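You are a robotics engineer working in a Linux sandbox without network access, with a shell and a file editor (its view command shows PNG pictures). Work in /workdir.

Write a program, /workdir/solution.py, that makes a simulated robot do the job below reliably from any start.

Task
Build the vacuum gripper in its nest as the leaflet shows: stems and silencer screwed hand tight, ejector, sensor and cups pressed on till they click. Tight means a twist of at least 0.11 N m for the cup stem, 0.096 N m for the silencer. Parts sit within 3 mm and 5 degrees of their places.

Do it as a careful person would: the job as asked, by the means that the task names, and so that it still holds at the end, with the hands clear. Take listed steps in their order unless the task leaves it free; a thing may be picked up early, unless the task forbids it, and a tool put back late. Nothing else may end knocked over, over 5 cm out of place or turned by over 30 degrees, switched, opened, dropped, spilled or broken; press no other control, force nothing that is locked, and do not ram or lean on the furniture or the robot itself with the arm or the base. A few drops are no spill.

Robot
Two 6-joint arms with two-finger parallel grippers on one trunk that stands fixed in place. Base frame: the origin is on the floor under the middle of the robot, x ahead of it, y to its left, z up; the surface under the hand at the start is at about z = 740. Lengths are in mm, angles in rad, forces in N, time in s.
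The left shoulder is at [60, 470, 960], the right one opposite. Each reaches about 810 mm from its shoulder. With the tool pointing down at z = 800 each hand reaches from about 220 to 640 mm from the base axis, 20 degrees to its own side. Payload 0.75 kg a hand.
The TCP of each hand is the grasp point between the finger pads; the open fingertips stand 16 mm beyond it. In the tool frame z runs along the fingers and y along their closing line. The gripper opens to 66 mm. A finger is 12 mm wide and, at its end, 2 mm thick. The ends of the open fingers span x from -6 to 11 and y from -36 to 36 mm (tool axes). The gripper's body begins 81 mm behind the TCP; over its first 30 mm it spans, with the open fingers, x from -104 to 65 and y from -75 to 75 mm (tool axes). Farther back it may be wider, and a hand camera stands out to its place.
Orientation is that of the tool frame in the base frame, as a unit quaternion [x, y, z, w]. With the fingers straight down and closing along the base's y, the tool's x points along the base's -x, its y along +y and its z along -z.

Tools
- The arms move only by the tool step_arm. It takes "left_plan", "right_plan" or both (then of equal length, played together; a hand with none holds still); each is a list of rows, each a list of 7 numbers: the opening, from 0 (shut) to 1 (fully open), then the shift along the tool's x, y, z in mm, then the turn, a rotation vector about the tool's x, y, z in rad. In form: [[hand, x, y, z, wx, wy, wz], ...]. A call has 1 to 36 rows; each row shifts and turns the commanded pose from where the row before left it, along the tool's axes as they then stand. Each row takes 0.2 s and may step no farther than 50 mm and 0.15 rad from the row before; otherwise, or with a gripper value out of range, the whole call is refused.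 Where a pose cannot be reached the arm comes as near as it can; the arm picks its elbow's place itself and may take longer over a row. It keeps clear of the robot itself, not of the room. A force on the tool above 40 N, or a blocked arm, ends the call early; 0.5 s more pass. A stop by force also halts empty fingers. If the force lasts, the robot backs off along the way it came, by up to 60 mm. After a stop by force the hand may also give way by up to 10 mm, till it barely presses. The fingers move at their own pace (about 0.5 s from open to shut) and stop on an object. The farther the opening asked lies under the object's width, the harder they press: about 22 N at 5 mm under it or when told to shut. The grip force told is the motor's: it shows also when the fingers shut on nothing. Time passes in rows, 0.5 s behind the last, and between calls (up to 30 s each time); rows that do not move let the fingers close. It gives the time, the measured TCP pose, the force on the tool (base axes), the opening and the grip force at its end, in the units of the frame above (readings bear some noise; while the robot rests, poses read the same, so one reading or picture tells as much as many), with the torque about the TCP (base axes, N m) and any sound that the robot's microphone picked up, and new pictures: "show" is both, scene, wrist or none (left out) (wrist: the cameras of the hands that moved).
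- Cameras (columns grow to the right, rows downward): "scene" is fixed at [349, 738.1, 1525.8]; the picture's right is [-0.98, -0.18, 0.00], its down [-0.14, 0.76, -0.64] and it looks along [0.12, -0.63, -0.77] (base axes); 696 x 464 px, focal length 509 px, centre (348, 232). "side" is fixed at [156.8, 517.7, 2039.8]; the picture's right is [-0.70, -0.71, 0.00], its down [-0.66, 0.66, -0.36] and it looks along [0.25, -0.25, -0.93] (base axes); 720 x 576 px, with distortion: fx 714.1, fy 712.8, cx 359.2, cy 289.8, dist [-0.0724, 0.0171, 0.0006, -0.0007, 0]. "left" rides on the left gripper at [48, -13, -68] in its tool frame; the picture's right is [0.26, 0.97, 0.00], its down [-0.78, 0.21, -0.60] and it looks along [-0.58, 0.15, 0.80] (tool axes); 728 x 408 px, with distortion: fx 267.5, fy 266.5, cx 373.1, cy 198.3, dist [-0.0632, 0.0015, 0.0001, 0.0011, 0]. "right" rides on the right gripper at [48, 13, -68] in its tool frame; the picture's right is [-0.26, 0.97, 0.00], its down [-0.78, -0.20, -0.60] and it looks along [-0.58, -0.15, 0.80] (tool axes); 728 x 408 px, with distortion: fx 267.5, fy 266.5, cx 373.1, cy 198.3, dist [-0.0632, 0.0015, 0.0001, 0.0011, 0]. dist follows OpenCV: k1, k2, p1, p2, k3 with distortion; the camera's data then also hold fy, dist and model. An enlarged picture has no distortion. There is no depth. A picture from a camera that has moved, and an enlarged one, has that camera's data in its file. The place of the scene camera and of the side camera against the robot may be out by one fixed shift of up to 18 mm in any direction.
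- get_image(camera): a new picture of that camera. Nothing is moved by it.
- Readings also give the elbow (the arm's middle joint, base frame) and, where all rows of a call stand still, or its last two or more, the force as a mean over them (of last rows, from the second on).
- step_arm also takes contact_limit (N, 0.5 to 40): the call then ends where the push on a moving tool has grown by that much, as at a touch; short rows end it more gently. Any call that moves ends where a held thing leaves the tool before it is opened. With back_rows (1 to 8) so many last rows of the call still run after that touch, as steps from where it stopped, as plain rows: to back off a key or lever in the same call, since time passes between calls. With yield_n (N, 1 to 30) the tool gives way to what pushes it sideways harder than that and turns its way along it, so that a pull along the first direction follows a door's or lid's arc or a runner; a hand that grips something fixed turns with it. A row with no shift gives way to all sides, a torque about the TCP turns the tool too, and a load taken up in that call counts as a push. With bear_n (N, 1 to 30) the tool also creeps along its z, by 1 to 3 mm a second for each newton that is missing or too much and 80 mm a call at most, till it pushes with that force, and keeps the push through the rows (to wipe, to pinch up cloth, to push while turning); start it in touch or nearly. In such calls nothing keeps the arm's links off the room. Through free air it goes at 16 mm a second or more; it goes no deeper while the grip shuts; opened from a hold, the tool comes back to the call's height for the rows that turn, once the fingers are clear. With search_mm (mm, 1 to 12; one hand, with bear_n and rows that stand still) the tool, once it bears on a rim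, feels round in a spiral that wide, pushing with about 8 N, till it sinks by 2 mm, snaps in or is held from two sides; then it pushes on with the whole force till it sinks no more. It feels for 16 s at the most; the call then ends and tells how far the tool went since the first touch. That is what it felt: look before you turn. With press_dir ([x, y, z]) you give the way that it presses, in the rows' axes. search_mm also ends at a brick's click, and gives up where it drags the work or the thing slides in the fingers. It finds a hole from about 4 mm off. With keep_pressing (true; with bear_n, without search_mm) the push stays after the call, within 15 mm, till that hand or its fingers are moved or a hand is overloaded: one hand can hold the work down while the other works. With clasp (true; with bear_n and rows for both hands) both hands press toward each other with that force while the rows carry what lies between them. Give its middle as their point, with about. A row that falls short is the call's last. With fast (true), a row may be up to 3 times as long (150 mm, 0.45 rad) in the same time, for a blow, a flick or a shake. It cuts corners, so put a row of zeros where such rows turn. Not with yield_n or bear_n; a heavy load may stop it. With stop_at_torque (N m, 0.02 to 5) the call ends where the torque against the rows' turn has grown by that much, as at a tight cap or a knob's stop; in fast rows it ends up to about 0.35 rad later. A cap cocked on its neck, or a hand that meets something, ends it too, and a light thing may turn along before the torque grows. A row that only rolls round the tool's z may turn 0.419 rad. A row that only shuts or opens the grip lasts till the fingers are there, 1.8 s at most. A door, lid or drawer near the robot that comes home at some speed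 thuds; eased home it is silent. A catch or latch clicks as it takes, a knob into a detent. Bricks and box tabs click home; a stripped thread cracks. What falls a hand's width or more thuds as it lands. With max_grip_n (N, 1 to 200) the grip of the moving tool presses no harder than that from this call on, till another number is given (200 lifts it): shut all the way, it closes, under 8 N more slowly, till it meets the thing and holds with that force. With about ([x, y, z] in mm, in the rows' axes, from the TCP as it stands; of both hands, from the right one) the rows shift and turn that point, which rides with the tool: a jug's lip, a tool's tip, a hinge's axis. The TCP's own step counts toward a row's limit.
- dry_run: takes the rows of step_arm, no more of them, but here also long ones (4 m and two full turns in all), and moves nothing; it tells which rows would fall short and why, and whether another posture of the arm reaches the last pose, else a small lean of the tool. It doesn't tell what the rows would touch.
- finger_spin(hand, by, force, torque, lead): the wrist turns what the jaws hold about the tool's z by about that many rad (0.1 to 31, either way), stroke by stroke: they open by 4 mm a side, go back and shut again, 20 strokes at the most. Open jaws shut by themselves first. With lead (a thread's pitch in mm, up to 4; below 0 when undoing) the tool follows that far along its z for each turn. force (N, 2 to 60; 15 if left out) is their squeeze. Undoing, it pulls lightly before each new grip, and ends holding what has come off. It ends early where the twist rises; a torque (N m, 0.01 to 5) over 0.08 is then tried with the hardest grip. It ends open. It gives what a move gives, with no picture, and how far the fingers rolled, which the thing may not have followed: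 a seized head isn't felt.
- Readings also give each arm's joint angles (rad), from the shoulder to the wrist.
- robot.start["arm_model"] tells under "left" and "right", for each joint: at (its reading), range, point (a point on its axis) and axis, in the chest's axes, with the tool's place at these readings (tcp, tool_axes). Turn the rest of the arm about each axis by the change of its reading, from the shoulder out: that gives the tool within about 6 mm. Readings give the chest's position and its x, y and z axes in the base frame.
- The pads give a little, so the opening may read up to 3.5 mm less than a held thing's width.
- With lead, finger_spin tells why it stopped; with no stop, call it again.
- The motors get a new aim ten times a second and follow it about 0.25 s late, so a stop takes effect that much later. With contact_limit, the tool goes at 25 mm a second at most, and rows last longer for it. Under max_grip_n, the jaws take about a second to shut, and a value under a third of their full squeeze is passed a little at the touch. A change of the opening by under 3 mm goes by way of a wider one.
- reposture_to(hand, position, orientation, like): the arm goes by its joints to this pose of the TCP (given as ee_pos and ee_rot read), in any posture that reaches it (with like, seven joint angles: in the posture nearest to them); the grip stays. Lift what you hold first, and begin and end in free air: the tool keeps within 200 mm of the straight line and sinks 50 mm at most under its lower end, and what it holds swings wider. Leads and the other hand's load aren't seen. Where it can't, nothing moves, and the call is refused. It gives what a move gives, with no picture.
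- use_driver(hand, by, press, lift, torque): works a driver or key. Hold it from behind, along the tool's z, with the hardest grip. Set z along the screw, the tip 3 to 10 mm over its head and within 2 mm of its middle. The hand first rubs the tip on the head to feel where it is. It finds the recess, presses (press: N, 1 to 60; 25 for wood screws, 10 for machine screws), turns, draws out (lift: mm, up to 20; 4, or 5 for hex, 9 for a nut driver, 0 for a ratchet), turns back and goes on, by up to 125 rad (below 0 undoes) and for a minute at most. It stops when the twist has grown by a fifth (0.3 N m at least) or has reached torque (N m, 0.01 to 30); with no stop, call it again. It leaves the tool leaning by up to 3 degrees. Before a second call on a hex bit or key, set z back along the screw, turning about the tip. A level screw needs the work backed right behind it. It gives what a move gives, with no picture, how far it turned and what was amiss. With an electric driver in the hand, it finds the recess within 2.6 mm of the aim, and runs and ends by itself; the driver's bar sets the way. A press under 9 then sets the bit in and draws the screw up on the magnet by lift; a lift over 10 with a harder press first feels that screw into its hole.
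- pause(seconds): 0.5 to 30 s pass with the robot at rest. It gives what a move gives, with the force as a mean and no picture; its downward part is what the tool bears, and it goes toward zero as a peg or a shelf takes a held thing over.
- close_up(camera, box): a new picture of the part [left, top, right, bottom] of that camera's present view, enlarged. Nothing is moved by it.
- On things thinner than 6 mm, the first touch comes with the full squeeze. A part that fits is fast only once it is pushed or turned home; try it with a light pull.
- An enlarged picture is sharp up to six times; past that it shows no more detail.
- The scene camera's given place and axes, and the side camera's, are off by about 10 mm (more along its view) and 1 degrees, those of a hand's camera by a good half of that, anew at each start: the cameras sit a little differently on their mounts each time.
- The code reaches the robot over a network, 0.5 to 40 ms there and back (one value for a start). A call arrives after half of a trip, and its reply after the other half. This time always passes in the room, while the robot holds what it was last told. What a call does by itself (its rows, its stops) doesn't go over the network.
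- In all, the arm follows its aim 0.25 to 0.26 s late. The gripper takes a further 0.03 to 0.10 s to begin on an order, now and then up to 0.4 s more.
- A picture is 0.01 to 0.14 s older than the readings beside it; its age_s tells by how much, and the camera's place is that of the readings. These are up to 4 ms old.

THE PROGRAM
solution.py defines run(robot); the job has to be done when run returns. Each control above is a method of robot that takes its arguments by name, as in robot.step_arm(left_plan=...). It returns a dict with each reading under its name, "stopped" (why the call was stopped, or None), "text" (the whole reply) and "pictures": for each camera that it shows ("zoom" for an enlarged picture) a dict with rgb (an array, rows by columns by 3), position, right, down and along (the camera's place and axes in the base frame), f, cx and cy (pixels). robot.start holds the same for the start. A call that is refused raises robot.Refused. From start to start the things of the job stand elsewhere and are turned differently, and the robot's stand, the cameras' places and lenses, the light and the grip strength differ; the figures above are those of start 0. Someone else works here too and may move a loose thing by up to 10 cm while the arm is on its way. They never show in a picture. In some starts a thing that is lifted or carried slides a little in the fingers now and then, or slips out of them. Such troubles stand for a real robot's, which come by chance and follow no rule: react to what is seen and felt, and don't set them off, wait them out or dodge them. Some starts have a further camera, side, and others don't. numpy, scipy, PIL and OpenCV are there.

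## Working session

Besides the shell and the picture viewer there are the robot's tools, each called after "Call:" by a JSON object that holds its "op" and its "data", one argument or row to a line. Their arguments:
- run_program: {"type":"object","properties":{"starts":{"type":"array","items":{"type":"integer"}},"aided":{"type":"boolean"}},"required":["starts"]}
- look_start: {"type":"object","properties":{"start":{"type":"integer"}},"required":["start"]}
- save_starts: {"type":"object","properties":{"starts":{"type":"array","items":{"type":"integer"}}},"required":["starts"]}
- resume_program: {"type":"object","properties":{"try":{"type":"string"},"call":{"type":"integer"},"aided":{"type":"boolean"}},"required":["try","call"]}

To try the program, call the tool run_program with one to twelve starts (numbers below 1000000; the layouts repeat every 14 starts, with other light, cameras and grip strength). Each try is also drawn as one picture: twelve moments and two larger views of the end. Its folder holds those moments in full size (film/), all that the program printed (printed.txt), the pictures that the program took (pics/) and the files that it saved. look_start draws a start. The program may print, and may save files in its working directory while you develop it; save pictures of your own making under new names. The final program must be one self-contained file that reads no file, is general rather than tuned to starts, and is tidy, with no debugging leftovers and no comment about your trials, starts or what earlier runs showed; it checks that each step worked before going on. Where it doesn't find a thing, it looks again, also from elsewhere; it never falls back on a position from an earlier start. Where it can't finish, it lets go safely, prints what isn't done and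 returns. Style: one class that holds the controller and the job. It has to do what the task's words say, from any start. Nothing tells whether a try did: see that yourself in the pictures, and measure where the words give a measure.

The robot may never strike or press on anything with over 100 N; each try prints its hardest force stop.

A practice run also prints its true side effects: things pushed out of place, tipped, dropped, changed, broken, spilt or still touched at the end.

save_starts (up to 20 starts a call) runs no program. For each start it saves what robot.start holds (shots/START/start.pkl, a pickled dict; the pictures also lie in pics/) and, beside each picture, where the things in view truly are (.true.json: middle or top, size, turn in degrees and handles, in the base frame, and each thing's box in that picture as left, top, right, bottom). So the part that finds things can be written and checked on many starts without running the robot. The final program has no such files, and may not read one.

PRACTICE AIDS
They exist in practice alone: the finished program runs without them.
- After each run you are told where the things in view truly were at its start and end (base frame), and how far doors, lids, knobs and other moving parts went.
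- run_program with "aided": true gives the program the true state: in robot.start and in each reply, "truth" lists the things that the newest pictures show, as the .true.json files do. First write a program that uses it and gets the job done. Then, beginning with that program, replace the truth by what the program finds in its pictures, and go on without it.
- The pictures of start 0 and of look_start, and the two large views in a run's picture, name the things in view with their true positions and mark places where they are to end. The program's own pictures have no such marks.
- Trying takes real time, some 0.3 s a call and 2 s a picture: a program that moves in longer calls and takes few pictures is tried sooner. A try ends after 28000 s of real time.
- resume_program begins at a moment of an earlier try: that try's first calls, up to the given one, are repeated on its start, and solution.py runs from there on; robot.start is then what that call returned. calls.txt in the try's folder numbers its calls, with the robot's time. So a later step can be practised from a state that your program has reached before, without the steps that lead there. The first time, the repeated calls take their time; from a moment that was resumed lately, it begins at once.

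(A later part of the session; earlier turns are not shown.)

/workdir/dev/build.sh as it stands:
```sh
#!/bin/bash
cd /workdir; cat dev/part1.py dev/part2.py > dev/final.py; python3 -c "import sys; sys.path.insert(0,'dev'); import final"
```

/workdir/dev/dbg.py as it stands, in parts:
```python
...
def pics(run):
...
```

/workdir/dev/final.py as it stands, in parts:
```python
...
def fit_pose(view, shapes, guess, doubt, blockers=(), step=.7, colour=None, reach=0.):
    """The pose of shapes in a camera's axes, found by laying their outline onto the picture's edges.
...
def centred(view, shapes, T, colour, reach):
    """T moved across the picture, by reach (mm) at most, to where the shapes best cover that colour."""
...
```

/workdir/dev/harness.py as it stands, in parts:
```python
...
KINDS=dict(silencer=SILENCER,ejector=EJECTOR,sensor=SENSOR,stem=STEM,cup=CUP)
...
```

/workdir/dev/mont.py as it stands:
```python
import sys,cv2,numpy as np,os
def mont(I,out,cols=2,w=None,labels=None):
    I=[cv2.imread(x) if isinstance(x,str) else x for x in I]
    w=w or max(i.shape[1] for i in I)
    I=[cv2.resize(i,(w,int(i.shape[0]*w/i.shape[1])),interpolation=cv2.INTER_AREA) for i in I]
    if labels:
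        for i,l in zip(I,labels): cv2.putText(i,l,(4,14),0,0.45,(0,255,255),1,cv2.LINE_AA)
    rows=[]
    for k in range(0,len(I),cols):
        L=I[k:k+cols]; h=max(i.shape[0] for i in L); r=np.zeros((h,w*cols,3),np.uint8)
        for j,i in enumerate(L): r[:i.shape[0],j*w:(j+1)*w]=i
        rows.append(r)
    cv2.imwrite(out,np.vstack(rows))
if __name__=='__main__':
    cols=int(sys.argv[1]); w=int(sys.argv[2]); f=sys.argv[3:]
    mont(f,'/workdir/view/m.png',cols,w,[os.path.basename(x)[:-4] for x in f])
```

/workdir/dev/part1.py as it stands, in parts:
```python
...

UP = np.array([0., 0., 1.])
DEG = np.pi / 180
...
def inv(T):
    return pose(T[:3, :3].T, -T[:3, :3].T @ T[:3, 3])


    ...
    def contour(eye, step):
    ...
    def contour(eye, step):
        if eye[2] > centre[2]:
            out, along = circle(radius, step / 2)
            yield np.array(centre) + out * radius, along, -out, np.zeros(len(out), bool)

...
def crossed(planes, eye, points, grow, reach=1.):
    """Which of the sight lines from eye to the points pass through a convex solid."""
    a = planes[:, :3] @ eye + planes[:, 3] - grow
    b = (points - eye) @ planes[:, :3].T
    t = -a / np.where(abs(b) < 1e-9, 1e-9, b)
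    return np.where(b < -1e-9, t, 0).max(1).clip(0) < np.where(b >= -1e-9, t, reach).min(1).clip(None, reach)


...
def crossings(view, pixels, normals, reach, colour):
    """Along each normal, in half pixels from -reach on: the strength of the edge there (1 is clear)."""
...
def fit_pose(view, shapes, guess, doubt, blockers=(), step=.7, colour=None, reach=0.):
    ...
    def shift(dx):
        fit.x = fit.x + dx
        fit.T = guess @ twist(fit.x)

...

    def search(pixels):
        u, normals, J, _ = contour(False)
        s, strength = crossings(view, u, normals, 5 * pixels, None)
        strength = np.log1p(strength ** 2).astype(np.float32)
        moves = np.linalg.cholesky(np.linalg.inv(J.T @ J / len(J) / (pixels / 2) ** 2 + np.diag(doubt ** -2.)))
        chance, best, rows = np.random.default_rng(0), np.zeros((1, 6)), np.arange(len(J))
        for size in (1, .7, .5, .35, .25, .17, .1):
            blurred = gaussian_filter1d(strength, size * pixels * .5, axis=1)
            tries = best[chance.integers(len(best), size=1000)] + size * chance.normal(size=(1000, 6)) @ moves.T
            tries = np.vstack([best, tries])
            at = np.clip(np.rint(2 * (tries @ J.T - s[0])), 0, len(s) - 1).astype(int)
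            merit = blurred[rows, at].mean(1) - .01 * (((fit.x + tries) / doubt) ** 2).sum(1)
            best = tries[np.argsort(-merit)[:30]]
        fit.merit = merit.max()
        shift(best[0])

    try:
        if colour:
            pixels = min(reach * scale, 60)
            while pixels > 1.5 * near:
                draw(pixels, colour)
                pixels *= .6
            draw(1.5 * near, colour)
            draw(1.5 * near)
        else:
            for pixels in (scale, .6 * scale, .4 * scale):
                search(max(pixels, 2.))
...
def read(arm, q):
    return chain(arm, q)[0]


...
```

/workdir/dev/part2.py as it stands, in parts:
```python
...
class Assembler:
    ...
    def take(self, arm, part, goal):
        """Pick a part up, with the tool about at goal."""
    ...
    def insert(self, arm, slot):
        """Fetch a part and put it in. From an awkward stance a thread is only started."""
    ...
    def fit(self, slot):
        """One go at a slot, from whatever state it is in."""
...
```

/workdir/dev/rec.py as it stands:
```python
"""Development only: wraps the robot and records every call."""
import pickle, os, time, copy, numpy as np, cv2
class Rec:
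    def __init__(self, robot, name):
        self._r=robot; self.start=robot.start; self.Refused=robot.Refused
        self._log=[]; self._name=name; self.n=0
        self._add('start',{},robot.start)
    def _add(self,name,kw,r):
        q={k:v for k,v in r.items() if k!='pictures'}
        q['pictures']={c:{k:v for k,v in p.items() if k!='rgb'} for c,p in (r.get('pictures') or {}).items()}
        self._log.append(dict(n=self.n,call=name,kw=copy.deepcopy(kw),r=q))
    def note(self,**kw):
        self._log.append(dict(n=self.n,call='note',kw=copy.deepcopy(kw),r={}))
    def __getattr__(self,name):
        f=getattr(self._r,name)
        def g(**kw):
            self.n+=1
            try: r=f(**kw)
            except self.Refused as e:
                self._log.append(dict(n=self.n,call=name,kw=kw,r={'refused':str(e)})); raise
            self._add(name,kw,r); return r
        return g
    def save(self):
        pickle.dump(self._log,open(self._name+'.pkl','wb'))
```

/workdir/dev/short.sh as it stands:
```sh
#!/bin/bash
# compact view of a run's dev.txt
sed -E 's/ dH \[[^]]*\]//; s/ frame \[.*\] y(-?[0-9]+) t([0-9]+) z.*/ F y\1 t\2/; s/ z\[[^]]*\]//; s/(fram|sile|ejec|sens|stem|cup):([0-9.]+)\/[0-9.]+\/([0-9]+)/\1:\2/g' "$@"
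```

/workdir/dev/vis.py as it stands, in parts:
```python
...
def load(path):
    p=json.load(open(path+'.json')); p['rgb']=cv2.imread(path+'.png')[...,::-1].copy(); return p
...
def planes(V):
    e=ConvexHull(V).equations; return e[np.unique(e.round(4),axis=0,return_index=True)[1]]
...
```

```bash
cd /workdir; for d in runs/031_start2 runs/032_start5; do echo $d; bash dev/short.sh $d/dev.txt | grep -vE "guide|fingers|senses|calibrated" | cut -c1-175; done
```

```text
runs/031_start2
#30 t36 CHECKPOINT drop silencer 0 real 65
#37 t44  identify left silencer [582.6 350.3 773.0] stem:0.27 sile:0.72 [582.9 350.5 769.3] tilt 0 head 0 [584, 340, 770] y-113 t0
#37 t44  take left own 0 lean 0 turn -56
#46 t71  taken w 16.2 sile:0.78 sile:0.73 [0.3 -0.1 0.5 0.2 0.1 -0.0] [0.1 -1.4 -0.4] [584, 341, 824] y-113 t0
#49 t77 DROPPED silencer [367.9 310.2 842.3]
#49 t77 CHECKPOINT drop silencer 1 real 133
#53 t80  identify left silencer [387.5 309.8 773.0] stem:0.79 sile:0.36 False [364, 349, 749] y-4 t90
#54 t80  identify left silencer [355.9 356.4 773.0] stem:0.31 sile:0.68 [366.1 353.3 748.2] tilt 89 head 87 [364, 349, 749] y-4 t90
#54 t80  put aside left
#54 t80  put aside -> False
#57 t123  nothing at left [582.6 350.3]
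#63 t129  nothing at left [612.3 434.4]
#67 t132  identify left silencer [388.8 309.6 773.0] stem:0.82 sile:0.38 False [364, 349, 749] y-4 t90
#68 t132  identify left silencer [402.8 354.8 773.0] stem:0.83 sile:0.44 False [364, 349, 749] y-4 t90
#69 t132  identify left silencer [417.0 400.0 773.0] stem:0.81 sile:0.29 False [364, 349, 749] y-4 t90
#70 t132  identify left silencer [431.6 444.9 773.0] stem:0.73 sile:0.26 False [364, 349, 749] y-4 t90
#70 t132  nothing at left [430.0 310.0]
#74 t222  identify left silencer [386.1 309.6 773.0] stem:0.78 sile:0.40 False [364, 349, 749] y-4 t90
#75 t222  identify left silencer [400.2 354.6 773.0] stem:0.80 sile:0.32 False [364, 349, 749] y-4 t90
#76 t222  identify left silencer [414.2 397.8 773.0] stem:0.83 sile:0.33 False [364, 349, 749] y-4 t90
#76 t222  nothing at left [300.0 310.0]
#80 t291  identify left silencer [430.5 446.7 773.0] stem:0.81 sile:0.39 False [364, 349, 749] y-4 t90
#81 t291  identify left silencer [415.9 401.9 773.0] stem:0.85 sile:0.39 False [364, 349, 749] y-4 t90
#82 t291  identify left silencer [401.3 357.2 773.0] stem:0.80 sile:0.39 False [364, 349, 749] y-4 t90
#83 t291  identify left silencer [387.2 312.6 773.0] stem:0.72 sile:0.34 False [364, 349, 749] y-4 t90
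#83 t291  nothing at left [430.0 470.0]
#87 t377  identify left silencer [391.4 306.7 773.0] stem:0.72 sile:0.30 False [364, 349, 749] y-4 t90
#88 t377  identify left silencer [407.4 350.8 773.0] stem:0.11 sile:0.39 False [364, 349, 749] y-4 t90
#89 t377  identify left silencer [423.5 395.3 773.0] stem:0.09 sile:0.32 False [364, 349, 749] y-4 t90
#90 t377  identify left silencer [438.5 439.3 773.0] stem:0.14 sile:0.28 False [364, 349, 749] y-4 t90
#90 t377  nothing at left [430.0 150.0]
#94 t458  identify left silencer [427.5 446.9 773.0] stem:0.77 sile:0.36 False [364, 349, 749] y-4 t90
#95 t458  identify left silencer [412.9 401.9 773.0] stem:0.79 sile:0.32 False [364, 349, 749] y-4 t90
#95 t458  nothing at left [300.0 470.0]
#99 t504  identify left silencer [387.6 307.5 773.0] stem:0.79 sile:0.33 False [364, 349, 749] y-4 t90
#100 t504  identify left silencer [401.7 352.6 773.0] stem:0.73 sile:0.37 False [364, 349, 749] y-4 t90
#101 t504  identify left silencer [416.5 397.7 773.0] stem:0.81 sile:0.46 False [364, 349, 749] y-4 t90
#102 t504  identify left silencer [430.5 441.8 773.0] stem:0.70 sile:0.37 False [364, 349, 749] y-4 t90
#102 t504  nothing at left [300.0 150.0]
#105 t585  nothing at left [560.0 470.0]
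#108 t588  nothing at left [560.0 150.0]
#112 t592  identify left silencer [432.8 452.1 773.0] stem:0.21 sile:0.25 False [364, 349, 749] y-4 t90
#112 t592  nothing at left [430.0 630.0]
#116 t624  identify left silencer [326.7 -573.7 773.0] stem:0.00 sile:0.00 False [364, 349, 749] y-4 t90
#116 t624  nothing at left [430.0 -10.0]
#120 t631  identify left silencer [427.0 449.0 773.0] stem:0.74 sile:0.45 False [364, 349, 749] y-4 t90
#121 t631  identify left silencer [412.3 404.4 773.0] stem:0.75 sile:0.47 False [364, 349, 749] y-4 t90
#121 t631  nothing at left [300.0 630.0]
#124 t683  nothing at left [300.0 -10.0]
#127 t688  nothing at left [560.0 630.0]
#131 t692  identify left silencer [566.6 -566.1 773.0] stem:0.00 sile:0.00 False [364, 349, 749] y-4 t90
#131 t692  nothing at left [560.0 -10.0]
#136 t699  nothing at right [430.0 -170.0]
#139 t701  nothing at right [300.0 -170.0]
#142 t704  nothing at right [560.0 -170.0]
#145 t707  nothing at right [430.0 -330.0]
#148 t709  nothing at right [300.0 -330.0]
#151 t712  nothing at right [560.0 -330.0]
#151 t712 TROUBLE no silencer is found within reach
#151 t712 recover
#151 t712 CHECKPOINT drop ejector 0 real 1364
#158 t718  identify left ejector [602.1 400.1 773.0] ejec:0.90 [603.5 399.8 762.4] tilt 0 head 0 [605, 390, 763] y-113 t0
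#158 t718  take left own 0 lean 0 turn -36
#168 t730  taken w 20.5 ejec:0.83 ejec:0.86 [0.1 -0.1 0.3 0.3 0.2 -0.0] [0.2 -0.6 -0.4] [605, 391, 817] y-113 t0
#171 t736 DROPPED ejector [415.8 240.3 846.8]
#171 t736 CHECKPOINT drop ejector 1 real 1406
#175 t738  identify left ejector [415.0 240.7 773.0] ejec:0.89 [418.0 238.8 756.7] tilt 0 head 0 [416, 233, 758] y-112 t0
#175 t738  take left own 0 lean 0 turn 16
#187 t757  taken w 20.5 ejec:0.85 ejec:0.83 [1.4 -0.1 0.1 0.2 0.5 -0.0] [-0.9 1.0 0.9] [417, 234, 814] y-112 t0
#190 t762 DROPPED ejector [345.9 231.3 830.0]
#194 t765  identify left ejector [406.7 246.0 773.0] ejec:0.61 [421.3 240.3 757.6] tilt 180 head 0 [420, 235, 758] y-49 t180
#194 t765 CHECKPOINT drop sensor 0 real 1472
#201 t784  identify left sensor [574.6 309.8 773.0] sens:0.83 [564.4 297.7 767.2] tilt 0 head 0 [563, 291, 766] y-113 t0
#201 t784  take left own 10 lean 10 turn -46
#210 t802  taken w 16.6 sens:0.71 sens:0.85 [0.4 -0.0 -0.5 -0.1 -0.1 0.0] [-1.8 1.9 -1.2] [563, 293, 821] y-113 t1
#213 t808    !! step_arm thud None
#213 t808 DROPPED sensor [389.8 148.8 888.3]
#213 t808 CHECKPOINT drop sensor 1 real 1542
#216 t810  nothing at left [389.8 148.8]
#219 t813  nothing at left [574.6 309.8]
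#225 t819  nothing at left [300.0 150.0]
#228 t822  nothing at left [430.0 -10.0]
#231 t825  nothing at left [430.0 310.0]
#234 t828  nothing at left [560.0 150.0]
#238 t831  identify left sensor [367.5 106.2 773.0] sens:0.68 [383.5 125.2 748.6] tilt 90 head -107 [381, 122, 749] y162 t90
#238 t831  take left own 50 lean -40 turn -58
#248 t852  taken w 16.6 sens:0.63 sens:0.84 [-0.9 0.0 0.9 -0.1 -1.0 0.1] [-1.4 0.8 -0.3] [379, 123, 801] y161 t90
#250 t856    !! step_arm thud None
#250 t856 DROPPED sensor [381.8 124.4 833.1]
#253 t860  nothing at left [381.8 124.4]
#253 t860 CHECKPOINT drop stem 0 real 1624
#260 t867  identify left stem [325.6 -575.7 773.0] stem:0.00 sile:0.00 False [389, 303, 770] y-109 t0
#260 t867  nothing at left [430.0 -10.0]
#263 t870  nothing at left [300.0 -10.0]
#267 t873  identify left stem [414.2 239.3 773.0] stem:0.46 sile:0.33 False [389, 303, 770] y-109 t0
#268 t873  identify left stem [392.2 306.5 773.0] stem:0.70 sile:0.33 [390.4 309.2 769.2] tilt 0 head 0 [389, 303, 770] y-109 t0
#268 t873  take left own 5 lean 5 turn -68
#278 t905  taken w 20.2 stem:0.68 stem:0.73 [0.1 0.0 -0.6 -0.0 -0.2 0.0] [-2.1 -0.1 0.4] [391, 305, 826] y-109 t0
#281 t911 DROPPED stem [409.4 54.7 850.0]
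#281 t911 CHECKPOINT drop stem 1 real 1710
#285 t914  identify left stem [405.8 58.7 773.0] stem:0.77 sile:0.57 [409.5 54.6 761.4] tilt 0 head 0 [406, 49, 760] y-108 t0
#285 t914  take left own 5 lean 5 turn 28
#295 t934  taken w 20.5 stem:0.78 stem:0.79 [-0.1 0.1 -0.4 -0.1 0.1 0.0] [-0.1 0.6 -0.8] [405, 48, 814] y-108 t0
#297 t938    !! step_arm thud None
#297 t938 DROPPED stem [406.6 36.6 856.3]
#301 t941  identify left stem [373.2 38.9 773.0] stem:0.62 sile:0.47 [375.4 31.7 750.8] tilt 90 head -175 [371, 27, 751] y-86 t90
#301 t941 CHECKPOINT drop cup 0 real 1771
#308 t961  identify right cup [572.6 -112.1 773.0] cup:0.77 [569.0 -114.1 771.9] tilt 0 head 0 [573, -115, 773] y-74 t0
#308 t961  put aside right
#311 t976  take right own 10 lean 10 turn -20
#321 t988  taken w 31.7 cup:0.80 cup:0.79 [0.5 0.0 -0.1 -0.1 -0.1 0.0] [0.0 -0.4 0.1] [573, -114, 832] y-74 t0
#335 t1002   press 1.5 False 6 [1.3 1.3 -3.5] [1.2, 0.1, 0.2]
#338 t1006  set down [400.0 -40.0 754.8] tilt 0 head 0 cup:0.80
#338 t1006  put aside -> True
#343 t1012  identify left cup [409.0 -31.3 773.0] cup:0.78 [410.8 -33.5 756.5] tilt 0 head 0 [406, -39, 755] y-37 t0
#343 t1012  take left own 20 lean 20 turn 0
#353 t1034  taken w 29.9 cup:0.79 cup:0.80 [0.8 0.5 0.1 -0.6 -0.2 0.2] [0.1 1.1 -1.2] [406, -38, 811] y-36 t0
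#355 t1038    !! step_arm thud None
#355 t1038 DROPPED cup [413.7 -9.0 856.8]
#355 t1038 CHECKPOINT drop cup 1 real 1918
#359 t1041  identify left cup [410.4 -4.9 773.0] cup:0.72 [412.6 -7.3 754.6] tilt 0 head 0 [408, -13, 755] y-36 t0
#359 t1041  take left own 20 lean 20 turn 0
#370 t1064  taken w 29.5 cup:0.80 cup:0.80 [-0.5 0.1 -0.6 0.1 -1.0 -0.0] [-0.6 0.6 0.7] [408, -12, 811] y-34 t0
#372 t1068    !! step_arm thud None
#372 t1068 DROPPED cup [336.7 24.7 863.1]
#372 t1068 CHECKPOINT drop cup 2 real 1969
#376 t1070  identify left cup [333.6 29.0 773.0] cup:0.75 [335.3 26.5 755.2] tilt 0 head 0 [331, 22, 755] y-34 t0
#376 t1070  take left own 20 lean 20 turn 60
#386 t1098  taken w 31.0 cup:0.83 cup:0.82 [-0.9 -0.2 -1.1 0.7 0.4 -0.3] [-0.5 0.7 -0.1] [330, 22, 809] y-33 t1
#388 t1101    !! step_arm thud None
#388 t1101 DROPPED cup [350.5 0.0 866.3]
#392 t1105  identify left cup [346.5 0.9 773.0] cup:0.78 [348.0 -1.4 755.9] tilt 0 head 0 [343, -6, 755] y-33 t0
#392 t1105 CHECKPOINT end real 2049
runs/032_start5
#36 t42 CHECKPOINT drop silencer 0 real 63
#43 t49  identify left silencer [559.7 342.8 773.0] stem:0.25 sile:0.71 [558.9 343.7 772.6] tilt 0 head 0 [563, 366, 770] y-88 t0
#43 t49  take left own 0 lean 0 turn -32
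#52 t81  taken w 16.3 sile:0.68 sile:0.70 [-0.4 0.2 0.6 -0.5 -0.1 0.0] [-0.9 -0.6 -0.8] [563, 367, 823] y-88 t0
#55 t87 DROPPED silencer [337.1 313.3 829.1]
#55 t87 CHECKPOINT drop silencer 1 real 144
#59 t90  identify left silencer [313.7 345.2 773.0] stem:0.21 sile:0.63 [321.2 341.4 750.2] tilt 90 head 100 [325, 357, 749] y-167 t90
#59 t90  take left own 50 lean -40 turn 127
#69 t132  taken w 16.6 sile:0.50 sile:0.63 [1.0 -0.1 -1.0 -0.2 3.3 0.3] [-0.2 3.4 -2.2] [324, 358, 803] y-167 t91
#71 t136 DROPPED silencer [388.7 278.1 845.1]
#75 t142  identify left silencer [380.8 282.9 773.0] stem:0.21 sile:0.63 [389.8 276.8 749.4] tilt 89 head 101 [396, 295, 749] y-167 t90
#75 t142 CHECKPOINT drop ejector 0 real 270
#82 t177  identify left ejector [559.1 397.4 773.0] ejec:0.86 [559.1 397.8 766.7] tilt 0 head 0 [561, 420, 764] y-88 t0
#82 t177  take left own 0 lean 0 turn -36
#92 t198  taken w 20.6 ejec:0.75 ejec:0.89 [0.6 0.0 -0.7 -0.1 0.3 0.0] [-0.6 -0.5 -0.6] [560, 421, 817] y-88 t0
#95 t203    !! step_arm thud None
#95 t203 DROPPED ejector [384.6 239.6 886.7]
#95 t203 CHECKPOINT drop ejector 1 real 351
#99 t205  identify left ejector [281.3 225.5 773.0] ejec:0.75 [284.8 214.1 752.4] tilt 90 head 126 [294, 230, 751] y38 t90
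#99 t205  put aside left
#102 t220  take left own -90 lean -0 turn -6
#111 t230  taken w 20.6 ejec:0.79 ejec:0.81 [-0.3 -0.1 2.1 0.0 0.2 0.3] [-1.3 -0.1 0.1] [293, 230, 806] y38 t90
#120 t241   press 1.5 False 5 [1.7 -2.4 -0.1] [-1.0, 2.8, 9.2]
#123 t246  set down [385.6 -3.2 751.0] tilt 90 head 150 ejec:0.82
#123 t246  put aside -> True
#126 t248  identify left ejector [377.4 5.0 773.0] ejec:0.81 [387.6 -5.2 751.9] tilt 90 head 150 [406, 14, 751] y62 t90
#126 t248  take left own 50 lean -40 turn -154
#137 t273  taken w 20.5 ejec:0.76 ejec:0.70 [-0.3 -0.3 -0.5 0.5 -1.0 -0.6] [-1.2 0.2 -0.9] [406, 15, 809] y62 t90
#139 t282 DROPPED ejector [388.7 199.9 839.3]
#143 t284  identify left ejector [284.4 226.4 773.0] ejec:0.73 [280.1 217.9 752.9] tilt 90 head 58 [289, 233, 751] y150 t90
#143 t284 CHECKPOINT drop sensor 0 real 508
#150 t304  identify left sensor [566.4 284.5 773.0] sens:0.74 [559.2 289.4 768.9] tilt 0 head 0 [565, 312, 766] y-88 t0
#150 t304  take left own 10 lean 10 turn 0
#159 t321  taken w 16.6 sens:0.64 sens:0.82 [-0.7 0.0 -0.5 -0.1 -0.5 0.0] [-0.5 -0.6 -0.6] [565, 313, 819] y-88 t0
#162 t326    !! step_arm thud None
#162 t326 DROPPED sensor [336.1 151.2 880.1]
#162 t326 CHECKPOINT drop sensor 1 real 581
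#165 t329  nothing at left [336.1 151.2]
#168 t332  nothing at left [566.4 284.5]
#174 t338  nothing at left [430.0 150.0]
#177 t341  nothing at left [300.0 310.0]
#180 t344  nothing at left [300.0 -10.0]
#183 t348  nothing at left [430.0 310.0]
#186 t351  nothing at left [430.0 -10.0]
#189 t354  nothing at left [560.0 150.0]
#192 t356  nothing at left [560.0 -10.0]
#195 t361  nothing at left [300.0 470.0]
#200 t366  nothing at right [300.0 -170.0]
#205 t370  nothing at left [430.0 470.0]
#210 t374  nothing at right [430.0 -170.0]
#215 t379  nothing at left [560.0 470.0]
#220 t385  nothing at right [560.0 -170.0]
#225 t391  nothing at left [300.0 630.0]
#230 t397  nothing at right [300.0 -330.0]
#235 t402  nothing at left [430.0 630.0]
#240 t407  nothing at right [430.0 -330.0]
#245 t413  nothing at left [560.0 630.0]
#250 t419  nothing at right [560.0 -330.0]
#250 t419 TROUBLE no sensor is found within reach
#250 t419 recover
#250 t419 CHECKPOINT drop stem 0 real 718
#257 t424  identify left stem [379.1 284.6 773.0] stem:0.32 sile:0.25 False [461, 360, 771] y-56 t0
#258 t424  identify left stem [456.2 339.4 773.0] stem:0.75 sile:0.29 [455.1 341.4 771.2] tilt 0 head 0 [461, 360, 771] y-56 t0
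#258 t424  take left own 5 lean 5 turn -20
#267 t460  taken w 20.4 stem:0.64 stem:0.70 [1.4 0.1 -0.0 -0.1 -0.1 0.0] [2.2 -1.6 0.6] [461, 361, 825] y-56 t0
#270 t467 DROPPED stem [334.2 36.9 828.9]
#270 t467 CHECKPOINT drop stem 1 real 802
#274 t469  identify left stem [337.4 65.3 773.0] stem:0.58 sile:0.31 [343.3 59.9 751.1] tilt 91 head 65 [359, 79, 751] y-22 t90
#274 t469  take left own 50 lean -41 turn 121
#285 t499  taken w 20.5 stem:0.60 stem:0.65 [0.2 0.1 0.3 -0.6 -0.3 0.7] [0.6 2.7 -0.6] [359, 80, 806] y-22 t90
#287 t502    !! step_arm thud None
#287 t502 DROPPED stem [411.3 36.9 853.8]
#291 t508  identify left stem [406.4 42.6 773.0] stem:0.52 sile:0.36 [413.0 36.6 751.0] tilt 91 head 66 [429, 57, 751] y-22 t90
#291 t508 CHECKPOINT drop cup 0 real 894
#298 t528  identify right cup [579.7 -61.5 773.0] cup:0.69 [574.6 -64.8 774.7] tilt 0 head 0 [571, -66, 773] y-83 t0
#298 t528  put aside right
#301 t544  take right own 25 lean 25 turn 28
#315 t558  taken w 31.1 cup:0.73 cup:0.82 [0.7 -0.6 1.3 0.8 0.0 -0.4] [-0.6 -0.5 -0.1] [572, -66, 830] y-83 t1
#337 t578   press 1.5 False 5 [1.1 1.4 -0.4] [1.6, -0.2, 0.6]
#340 t583  set down [380.0 0.0 754.8] tilt 0 head 0 cup:0.73
#340 t583  put aside -> True
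#345 t589  identify left cup [358.1 -14.6 773.0] cup:0.74 [359.8 -17.8 755.2] tilt 0 head 0 [379, 1, 755] y-96 t0
#345 t589  take left own 20 lean 20 turn -44
#355 t615  taken w 31.3 cup:0.75 cup:0.75 [0.8 0.1 -1.3 -0.0 0.2 0.0] [-1.0 0.3 -0.1] [380, 1, 810] y-96 t0
#357 t619    !! step_arm thud None
#357 t619 DROPPED cup [360.5 -3.0 873.9]
#357 t619 CHECKPOINT drop cup 1 real 1073
#361 t622  identify left cup [360.8 2.4 773.0] cup:0.73 [362.9 -0.2 755.1] tilt 0 head 0 [381, 19, 755] y-96 t0
#361 t622  take left own 20 lean 20 turn 56
#370 t648  taken w 31.6 cup:0.77 cup:0.77 [0.4 -0.2 0.3 0.2 -0.6 -0.1] [-0.6 1.0 0.2] [380, 19, 811] y-96 t1
#372 t652    !! step_arm thud None
#372 t652 DROPPED cup [390.1 -10.8 850.4]
#372 t652 CHECKPOINT drop cup 2 real 1131
#376 t656  identify left cup [385.0 -10.4 773.0] cup:0.72 [387.2 -13.2 755.0] tilt 0 head 0 [406, 7, 755] y-96 t0
#376 t656  take left own 20 lean 20 turn -48
#387 t683  taken w 31.1 cup:0.80 cup:0.77 [-0.3 0.1 -1.7 -0.0 -0.1 0.0] [-1.1 0.8 0.1] [404, 8, 811] y-95 t0
#389 t687 DROPPED cup [338.2 -13.4 832.1]
#393 t691  identify left cup [338.2 -8.4 773.0] cup:0.77 [339.9 -10.8 755.5] tilt 0 head 0 [359, 8, 755] y-96 t0
#393 t691 CHECKPOINT end real 1224
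```

```bash
cd /workdir; cat > /tmp/p.py <<'E'
import sys; sys.path.insert(0,'/workdir/dev')
from harness import *
import cProfile,pstats
run='032_start5'
L=pics(run); F=pickle.load(open(f'runs/{run}/fits.pkl','rb')); by={e['n']:e for e in L}
G=[f for f in F if f['kind']!='frame' and f['name'] in('id','take')][:24]
def view(f):
    for n in range(f['n'],f['n']-14,-1):
        v=by[n]['views'].get('zoom')
        if v is not None and abs(v.centre[0]-f['cx'])<.01: return v
def go():
    for f in G:
        v=view(f); k=KINDS[f['kind']]; r=fit_pose(v,k.shapes,f['guess'],f['doubt'],f['blockers'])
    for f in G[:6]:
        v=view(f); k=KINDS[f['kind']]; centred(v,k.coloured,f['guess'],k.colour,10)
t=time.time(); c=time.process_time(); go(); print('wall',time.time()-t,'cpu',time.process_time()-c,len(G),view(G[0]).size)
t=time.time(); c=time.process_time(); go(); print('wall',time.time()-t,'cpu',time.process_time()-c)
cProfile.run('go()','/tmp/prof'); pstats.Stats('/tmp/prof').sort_stats('tottime').print_stats(12)
# time between calls in run 030
L=pickle.load(open('runs/030_start1/log.pkl','rb')); t0=0; tot={}
for e in L[:830]:
    t=e['r'].get('time',t0); rows=max(len(e['kw'].get('left_plan',[])),len(e['kw'].get('right_plan',[])))
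    a=tot.setdefault(e['call'],[0,0,0]); a[0]+=1; a[1]+=t-t0; a[2]+=rows*.2+.5*(rows>0); t0=t
print(tot)
E
python3 /tmp/p.py 2>&1 | cut -c1-150 | grep -v "^$"; python3 -c "import threadpoolctl" ; env | grep -i thread
```

```text
wall 6.959042549133301 cpu 9.610392012 24 [728 409]
wall 5.644876003265381 cpu 8.388604740999998
Wed Dec 23 19:24:55 2026    /tmp/prof
         202766 function calls in 6.799 seconds
   Ordered by: internal time
   List reduced from 170 to 12 due to restriction <12>
   ncalls  tottime  percall  cumtime  percall filename:lineno(function)
       72    3.667    0.051    6.366    0.088 /workdir/dev/final.py:375(search)
     9788    0.474    0.000    0.474    0.000 {method 'reduce' of 'numpy.ufunc' objects}
     1086    0.315    0.000    0.315    0.000 {method 'astype' of 'numpy.ndarray' objects}
     1348    0.197    0.000    0.379    0.000 /workdir/dev/final.py:216(crossed)
      288    0.172    0.001    0.172    0.001 {remap}
      504    0.140    0.000    0.140    0.000 {built-in method scipy.ndimage._nd_image.correlate1d}
       96    0.124    0.001    0.521    0.005 /workdir/dev/final.py:313(crossings)
      384    0.111    0.000    0.307    0.001 /workdir/dev/final.py:319(<genexpr>)
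     1234    0.108    0.000    0.235    0.000 /workdir/dev/final.py:184(contour)
      966    0.082    0.000    0.099    0.000 /workdir/dev/final.py:259(project)
      504    0.063    0.000    0.063    0.000 {method 'argsort' of 'numpy.ndarray' objects}
{'start': [1, 0.0, 0.0], 'reposture_to': [75, 89.00000000000027, 0.0], 'step_arm': [610, 1052.3999999999999, 957.4000000000015], 'get_image': [50, 0.0Traceback (most recent call last):
  File "<string>", line 1, in <module>
    import threadpoolctl
ModuleNotFoundError: No module named 'threadpoolctl'
```

```bash
cd /workdir; python3 - <<'E'
s=open('dev/part1.py').read()
a=s.index("    def search(pixels):"); b=s.index("    try:\n        if colour:")
s=s[:a]+'''    def search(pixels):
        u, normals, J, _ = contour(False)
        few = slice(None, None, len(u) // 300 + 1)
        s, strength = crossings(view, u[few], normals[few], 5 * pixels, None)
        strength, J = np.log1p(strength ** 2).astype(np.float32), J[few]
        moves = np.linalg.cholesky(np.linalg.inv(J.T @ J / len(J) / (pixels / 2) ** 2 + np.diag(doubt ** -2.)))
        chance, best = np.random.default_rng(0), np.zeros((30, 6))
        rows = np.tile(np.arange(len(J), dtype=np.float32), (1030, 1))
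        for size in (1, .7, .5, .35, .25, .17, .1):
            blurred = gaussian_filter1d(strength, size * pixels * .5, axis=1)
            tries = np.vstack([best, best[chance.integers(30, size=1000)] + size * chance.normal(size=(1000, 6)) @ moves.T])
            at = np.einsum('ij,jk', np.float32(2 * tries), np.float32(J.T, order='C')) - np.float32(2 * s[0])
            merit = cv2.remap(blurred, at, rows, cv2.INTER_NEAREST, borderMode=cv2.BORDER_REPLICATE).mean(1)
            merit = merit - .01 * (((fit.x + tries) / doubt) ** 2).sum(1)
            best = tries[np.unique(-merit, return_index=True)[1].take(range(30), mode='clip')]
        fit.merit = merit.max()
        shift(best[0])

'''+s[b:]
s=s.replace("np.float32(J.T, order='C')","np.ascontiguousarray(J.T, np.float32)")
s=s.replace('''    a = planes[:, :3] @ eye + planes[:, 3] - grow
    b = (points - eye) @ planes[:, :3].T
    t = -a / np.where(abs(b) < 1e-9, 1e-9, b)
    return np.where(b < -1e-9, t, 0).max(1).clip(0) < np.where(b >= -1e-9, t, reach).min(1).clip(None, reach)''','''    a = planes[:, :3] @ eye + planes[:, 3] - grow
    b = planes[:, :3] @ (points - eye).T + 1e-12
    t = -a[:, None] / b
    return np.where(b < 0, t, 0).max(0, initial=0) < np.where(b > 0, t, reach).min(0, initial=reach)''')
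s=s.replace("UP = np.array([0., 0., 1.])","cv2.setNumThreads(1)\n\nUP = np.array([0., 0., 1.])")
open('dev/part1.py','w').write(s)
s=open('/tmp/p.py').read()
s=s[:s.index('# time between')]+'''
G=[f for f in F if f['kind']!='frame' and f['name'] in('id','take')]
for f in G:
    v=view(f); k=KINDS[f['kind']]
    if f['score']<.5: continue
    R=[fit_pose(v,sh,f['guess'],f['doubt'],f['blockers']) for sh in (k.shapes,k.whole)]; r=min(R,key=lambda r:abs(r.merit-f['merit']))
    print(f['n'],f['kind'],'%.2f %.2f | %.2f %.2f'%(f['score'],r.score,f['merit'],r.merit),f1(d6(inv(f['T'])@r.T)[:5]))
'''
open('/tmp/p.py','w').write(s)
E
bash dev/build.sh;  python3 /tmp/p.py 2>&1 | cut -c1-150 | grep -v "^$"
```

```text
wall 3.3433072566986084 cpu 1.8558411859999997 24 [728 409]
wall 1.5962398052215576 cpu 1.4478651249999999
Wed Dec 23 19:25:35 2026    /tmp/prof
         199214 function calls in 2.405 seconds
   Ordered by: internal time
   List reduced from 184 to 12 due to restriction <12>
   ncalls  tottime  percall  cumtime  percall filename:lineno(function)
      792    0.468    0.001    0.468    0.001 {remap}
       72    0.261    0.004    1.999    0.028 /workdir/dev/final.py:377(search)
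      504    0.234    0.000    0.234    0.000 {built-in method numpy._core._multiarray_umath.c_einsum}
     9788    0.183    0.000    0.183    0.000 {method 'reduce' of 'numpy.ufunc' objects}
     1348    0.137    0.000    0.160    0.000 /workdir/dev/final.py:218(crossed)
      966    0.094    0.000    0.117    0.000 /workdir/dev/final.py:261(project)
        6    0.075    0.012    0.075    0.012 {filter2D}
     1234    0.072    0.000    0.207    0.000 /workdir/dev/final.py:186(contour)
      504    0.058    0.000    0.058    0.000 {built-in method scipy.ndimage._nd_image.correlate1d}
      384    0.053    0.000    0.140    0.000 /workdir/dev/final.py:321(<genexpr>)
      504    0.048    0.000    0.048    0.000 {method 'argsort' of 'numpy.ndarray' objects}
43 silencer 0.71 0.71 | 2.24 2.24 [0.2 -0.1 -0.1 -0.1 -0.2]
52 silencer 0.68 0.66 | 2.22 2.20 [0.0 -0.0 -0.1 -0.0 -0.0]
52 silencer 0.70 0.70 | 2.93 2.95 [0.1 -0.1 -0.1 -0.1 -0.0]
59 silencer 0.63 0.60 | 2.02 2.02 [0.8 -0.3 -0.0 -0.3 -1.2]
69 silencer 0.50 0.40 | 1.93 1.20 [-0.1 -0.3 -6.2 -1.6 4.9]
69 silencer 0.63 0.61 | 3.16 3.14 [-0.1 0.1 -0.0 0.1 0.2]
75 silencer 0.63 0.67 | 2.30 2.28 [-1.5 0.5 0.3 0.2 1.3]
82 ejector 0.86 0.86 | 4.21 4.22 [0.0 -0.0 -0.0 -0.0 0.0]
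92 ejector 0.75 0.75 | 4.33 4.34 [-0.0 0.0 -0.0 0.0 0.1]
92 ejector 0.89 0.89 | 4.17 4.14 [0.0 -0.0 -0.1 -0.1 0.0]
99 ejector 0.75 0.75 | 3.06 3.04 [-0.1 -0.1 0.0 -0.0 0.1]
111 ejector 0.79 0.79 | 3.26 3.25 [0.1 -0.0 -0.0 -0.0 -0.2]
111 ejector 0.81 0.81 | 3.78 3.78 [-0.0 0.0 0.0 -0.0 -0.0]
126 ejector 0.81 0.82 | 3.48 3.48 [-0.2 -0.1 0.0 -0.1 0.1]
137 ejector 0.76 0.67 | 3.05 3.05 [-0.0 0.0 0.1 0.0 -0.6]
137 ejector 0.70 0.73 | 3.48 3.46 [-0.1 0.1 0.0 0.3 0.0]
143 ejector 0.73 0.75 | 3.02 3.01 [-0.1 0.0 0.0 0.0 0.0]
150 sensor 0.74 0.75 | 2.21 2.22 [-0.1 0.0 0.1 -0.0 0.0]
159 sensor 0.64 0.65 | 2.07 2.07 [0.0 0.0 -0.0 0.0 -0.0]
159 sensor 0.82 0.84 | 2.79 2.82 [-0.0 -0.0 0.0 -0.0 -0.0]
258 stem 0.75 0.76 | 2.56 2.56 [0.1 -0.0 -0.1 -0.0 0.2]
267 stem 0.64 0.65 | 2.21 2.22 [-0.0 0.0 -0.0 0.0 0.0]
267 stem 0.70 0.71 | 2.81 2.81 [-0.0 0.0 -0.0 0.0 0.1]
274 stem 0.58 0.57 | 2.06 2.04 [-0.1 0.1 -0.0 0.1 0.1]
285 stem 0.60 0.62 | 2.19 2.22 [-0.1 -0.0 0.0 0.1 -0.0]
285 stem 0.65 0.61 | 2.95 2.98 [0.0 -0.0 0.0 -0.0 -0.1]
291 stem 0.52 0.52 | 1.96 1.97 [-0.3 0.1 -0.0 -0.1 0.2]
298 cup 0.69 0.68 | 2.56 2.57 [-0.0 0.0 -0.0 0.0 0.0]
315 cup 0.73 0.71 | 2.35 2.36 [0.0 -0.0 0.0 -0.1 -0.1]
315 cup 0.82 0.80 | 2.67 2.66 [0.0 -0.0 0.0 -0.0 -0.0]
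345 cup 0.74 0.76 | 3.07 3.06 [-0.1 0.2 0.4 0.1 0.1]
355 cup 0.75 0.75 | 2.69 2.68 [0.0 -0.0 -0.0 -0.0 -0.0]
355 cup 0.75 0.76 | 3.12 3.11 [0.0 0.0 0.0 0.0 -0.0]
361 cup 0.73 0.77 | 3.08 3.07 [-0.3 0.2 0.8 -0.1 0.2]
370 cup 0.77 0.78 | 2.54 2.53 [0.1 -0.0 -0.0 -0.0 -0.0]
370 cup 0.77 0.74 | 2.85 2.84 [-0.0 0.0 -0.0 0.0 0.1]
376 cup 0.72 0.71 | 2.98 2.99 [-0.1 -0.0 0.0 0.0 0.1]
387 cup 0.80 0.79 | 2.58 2.58 [-0.0 0.1 0.1 0.1 0.0]
387 cup 0.77 0.79 | 3.20 3.18 [0.0 -0.0 -0.0 0.0 0.0]
393 cup 0.77 0.74 | 3.07 3.10 [0.1 -0.1 -0.3 -0.0 -0.0]
```

```bash
cd /workdir; cat > /tmp/v.py <<'E'
import sys; sys.path.insert(0,'/workdir/dev')
from dbg import *
I=['runs/032_start5/o0069_take.jpg','runs/032_start5/o0069_take1.jpg','runs/032_start5/o0291_id.jpg','runs/032_start5/o0285_take1.jpg','runs/031_start2/o0248_take.jpg','runs/031_start2/o0248_take1.jpg']
A={e['n']:e for e in pics('031_start2')}; B={e['n']:e for e in pics('032_start5')}
I+=[A[216]['file'][:-4]+'png',A[253]['file'][:-4]+'png',B[165]['file'][:-4]+'png']
mont(I,'view/m.png',3,520)
E
python3 /tmp/v.py
```

```text
(no output)
```

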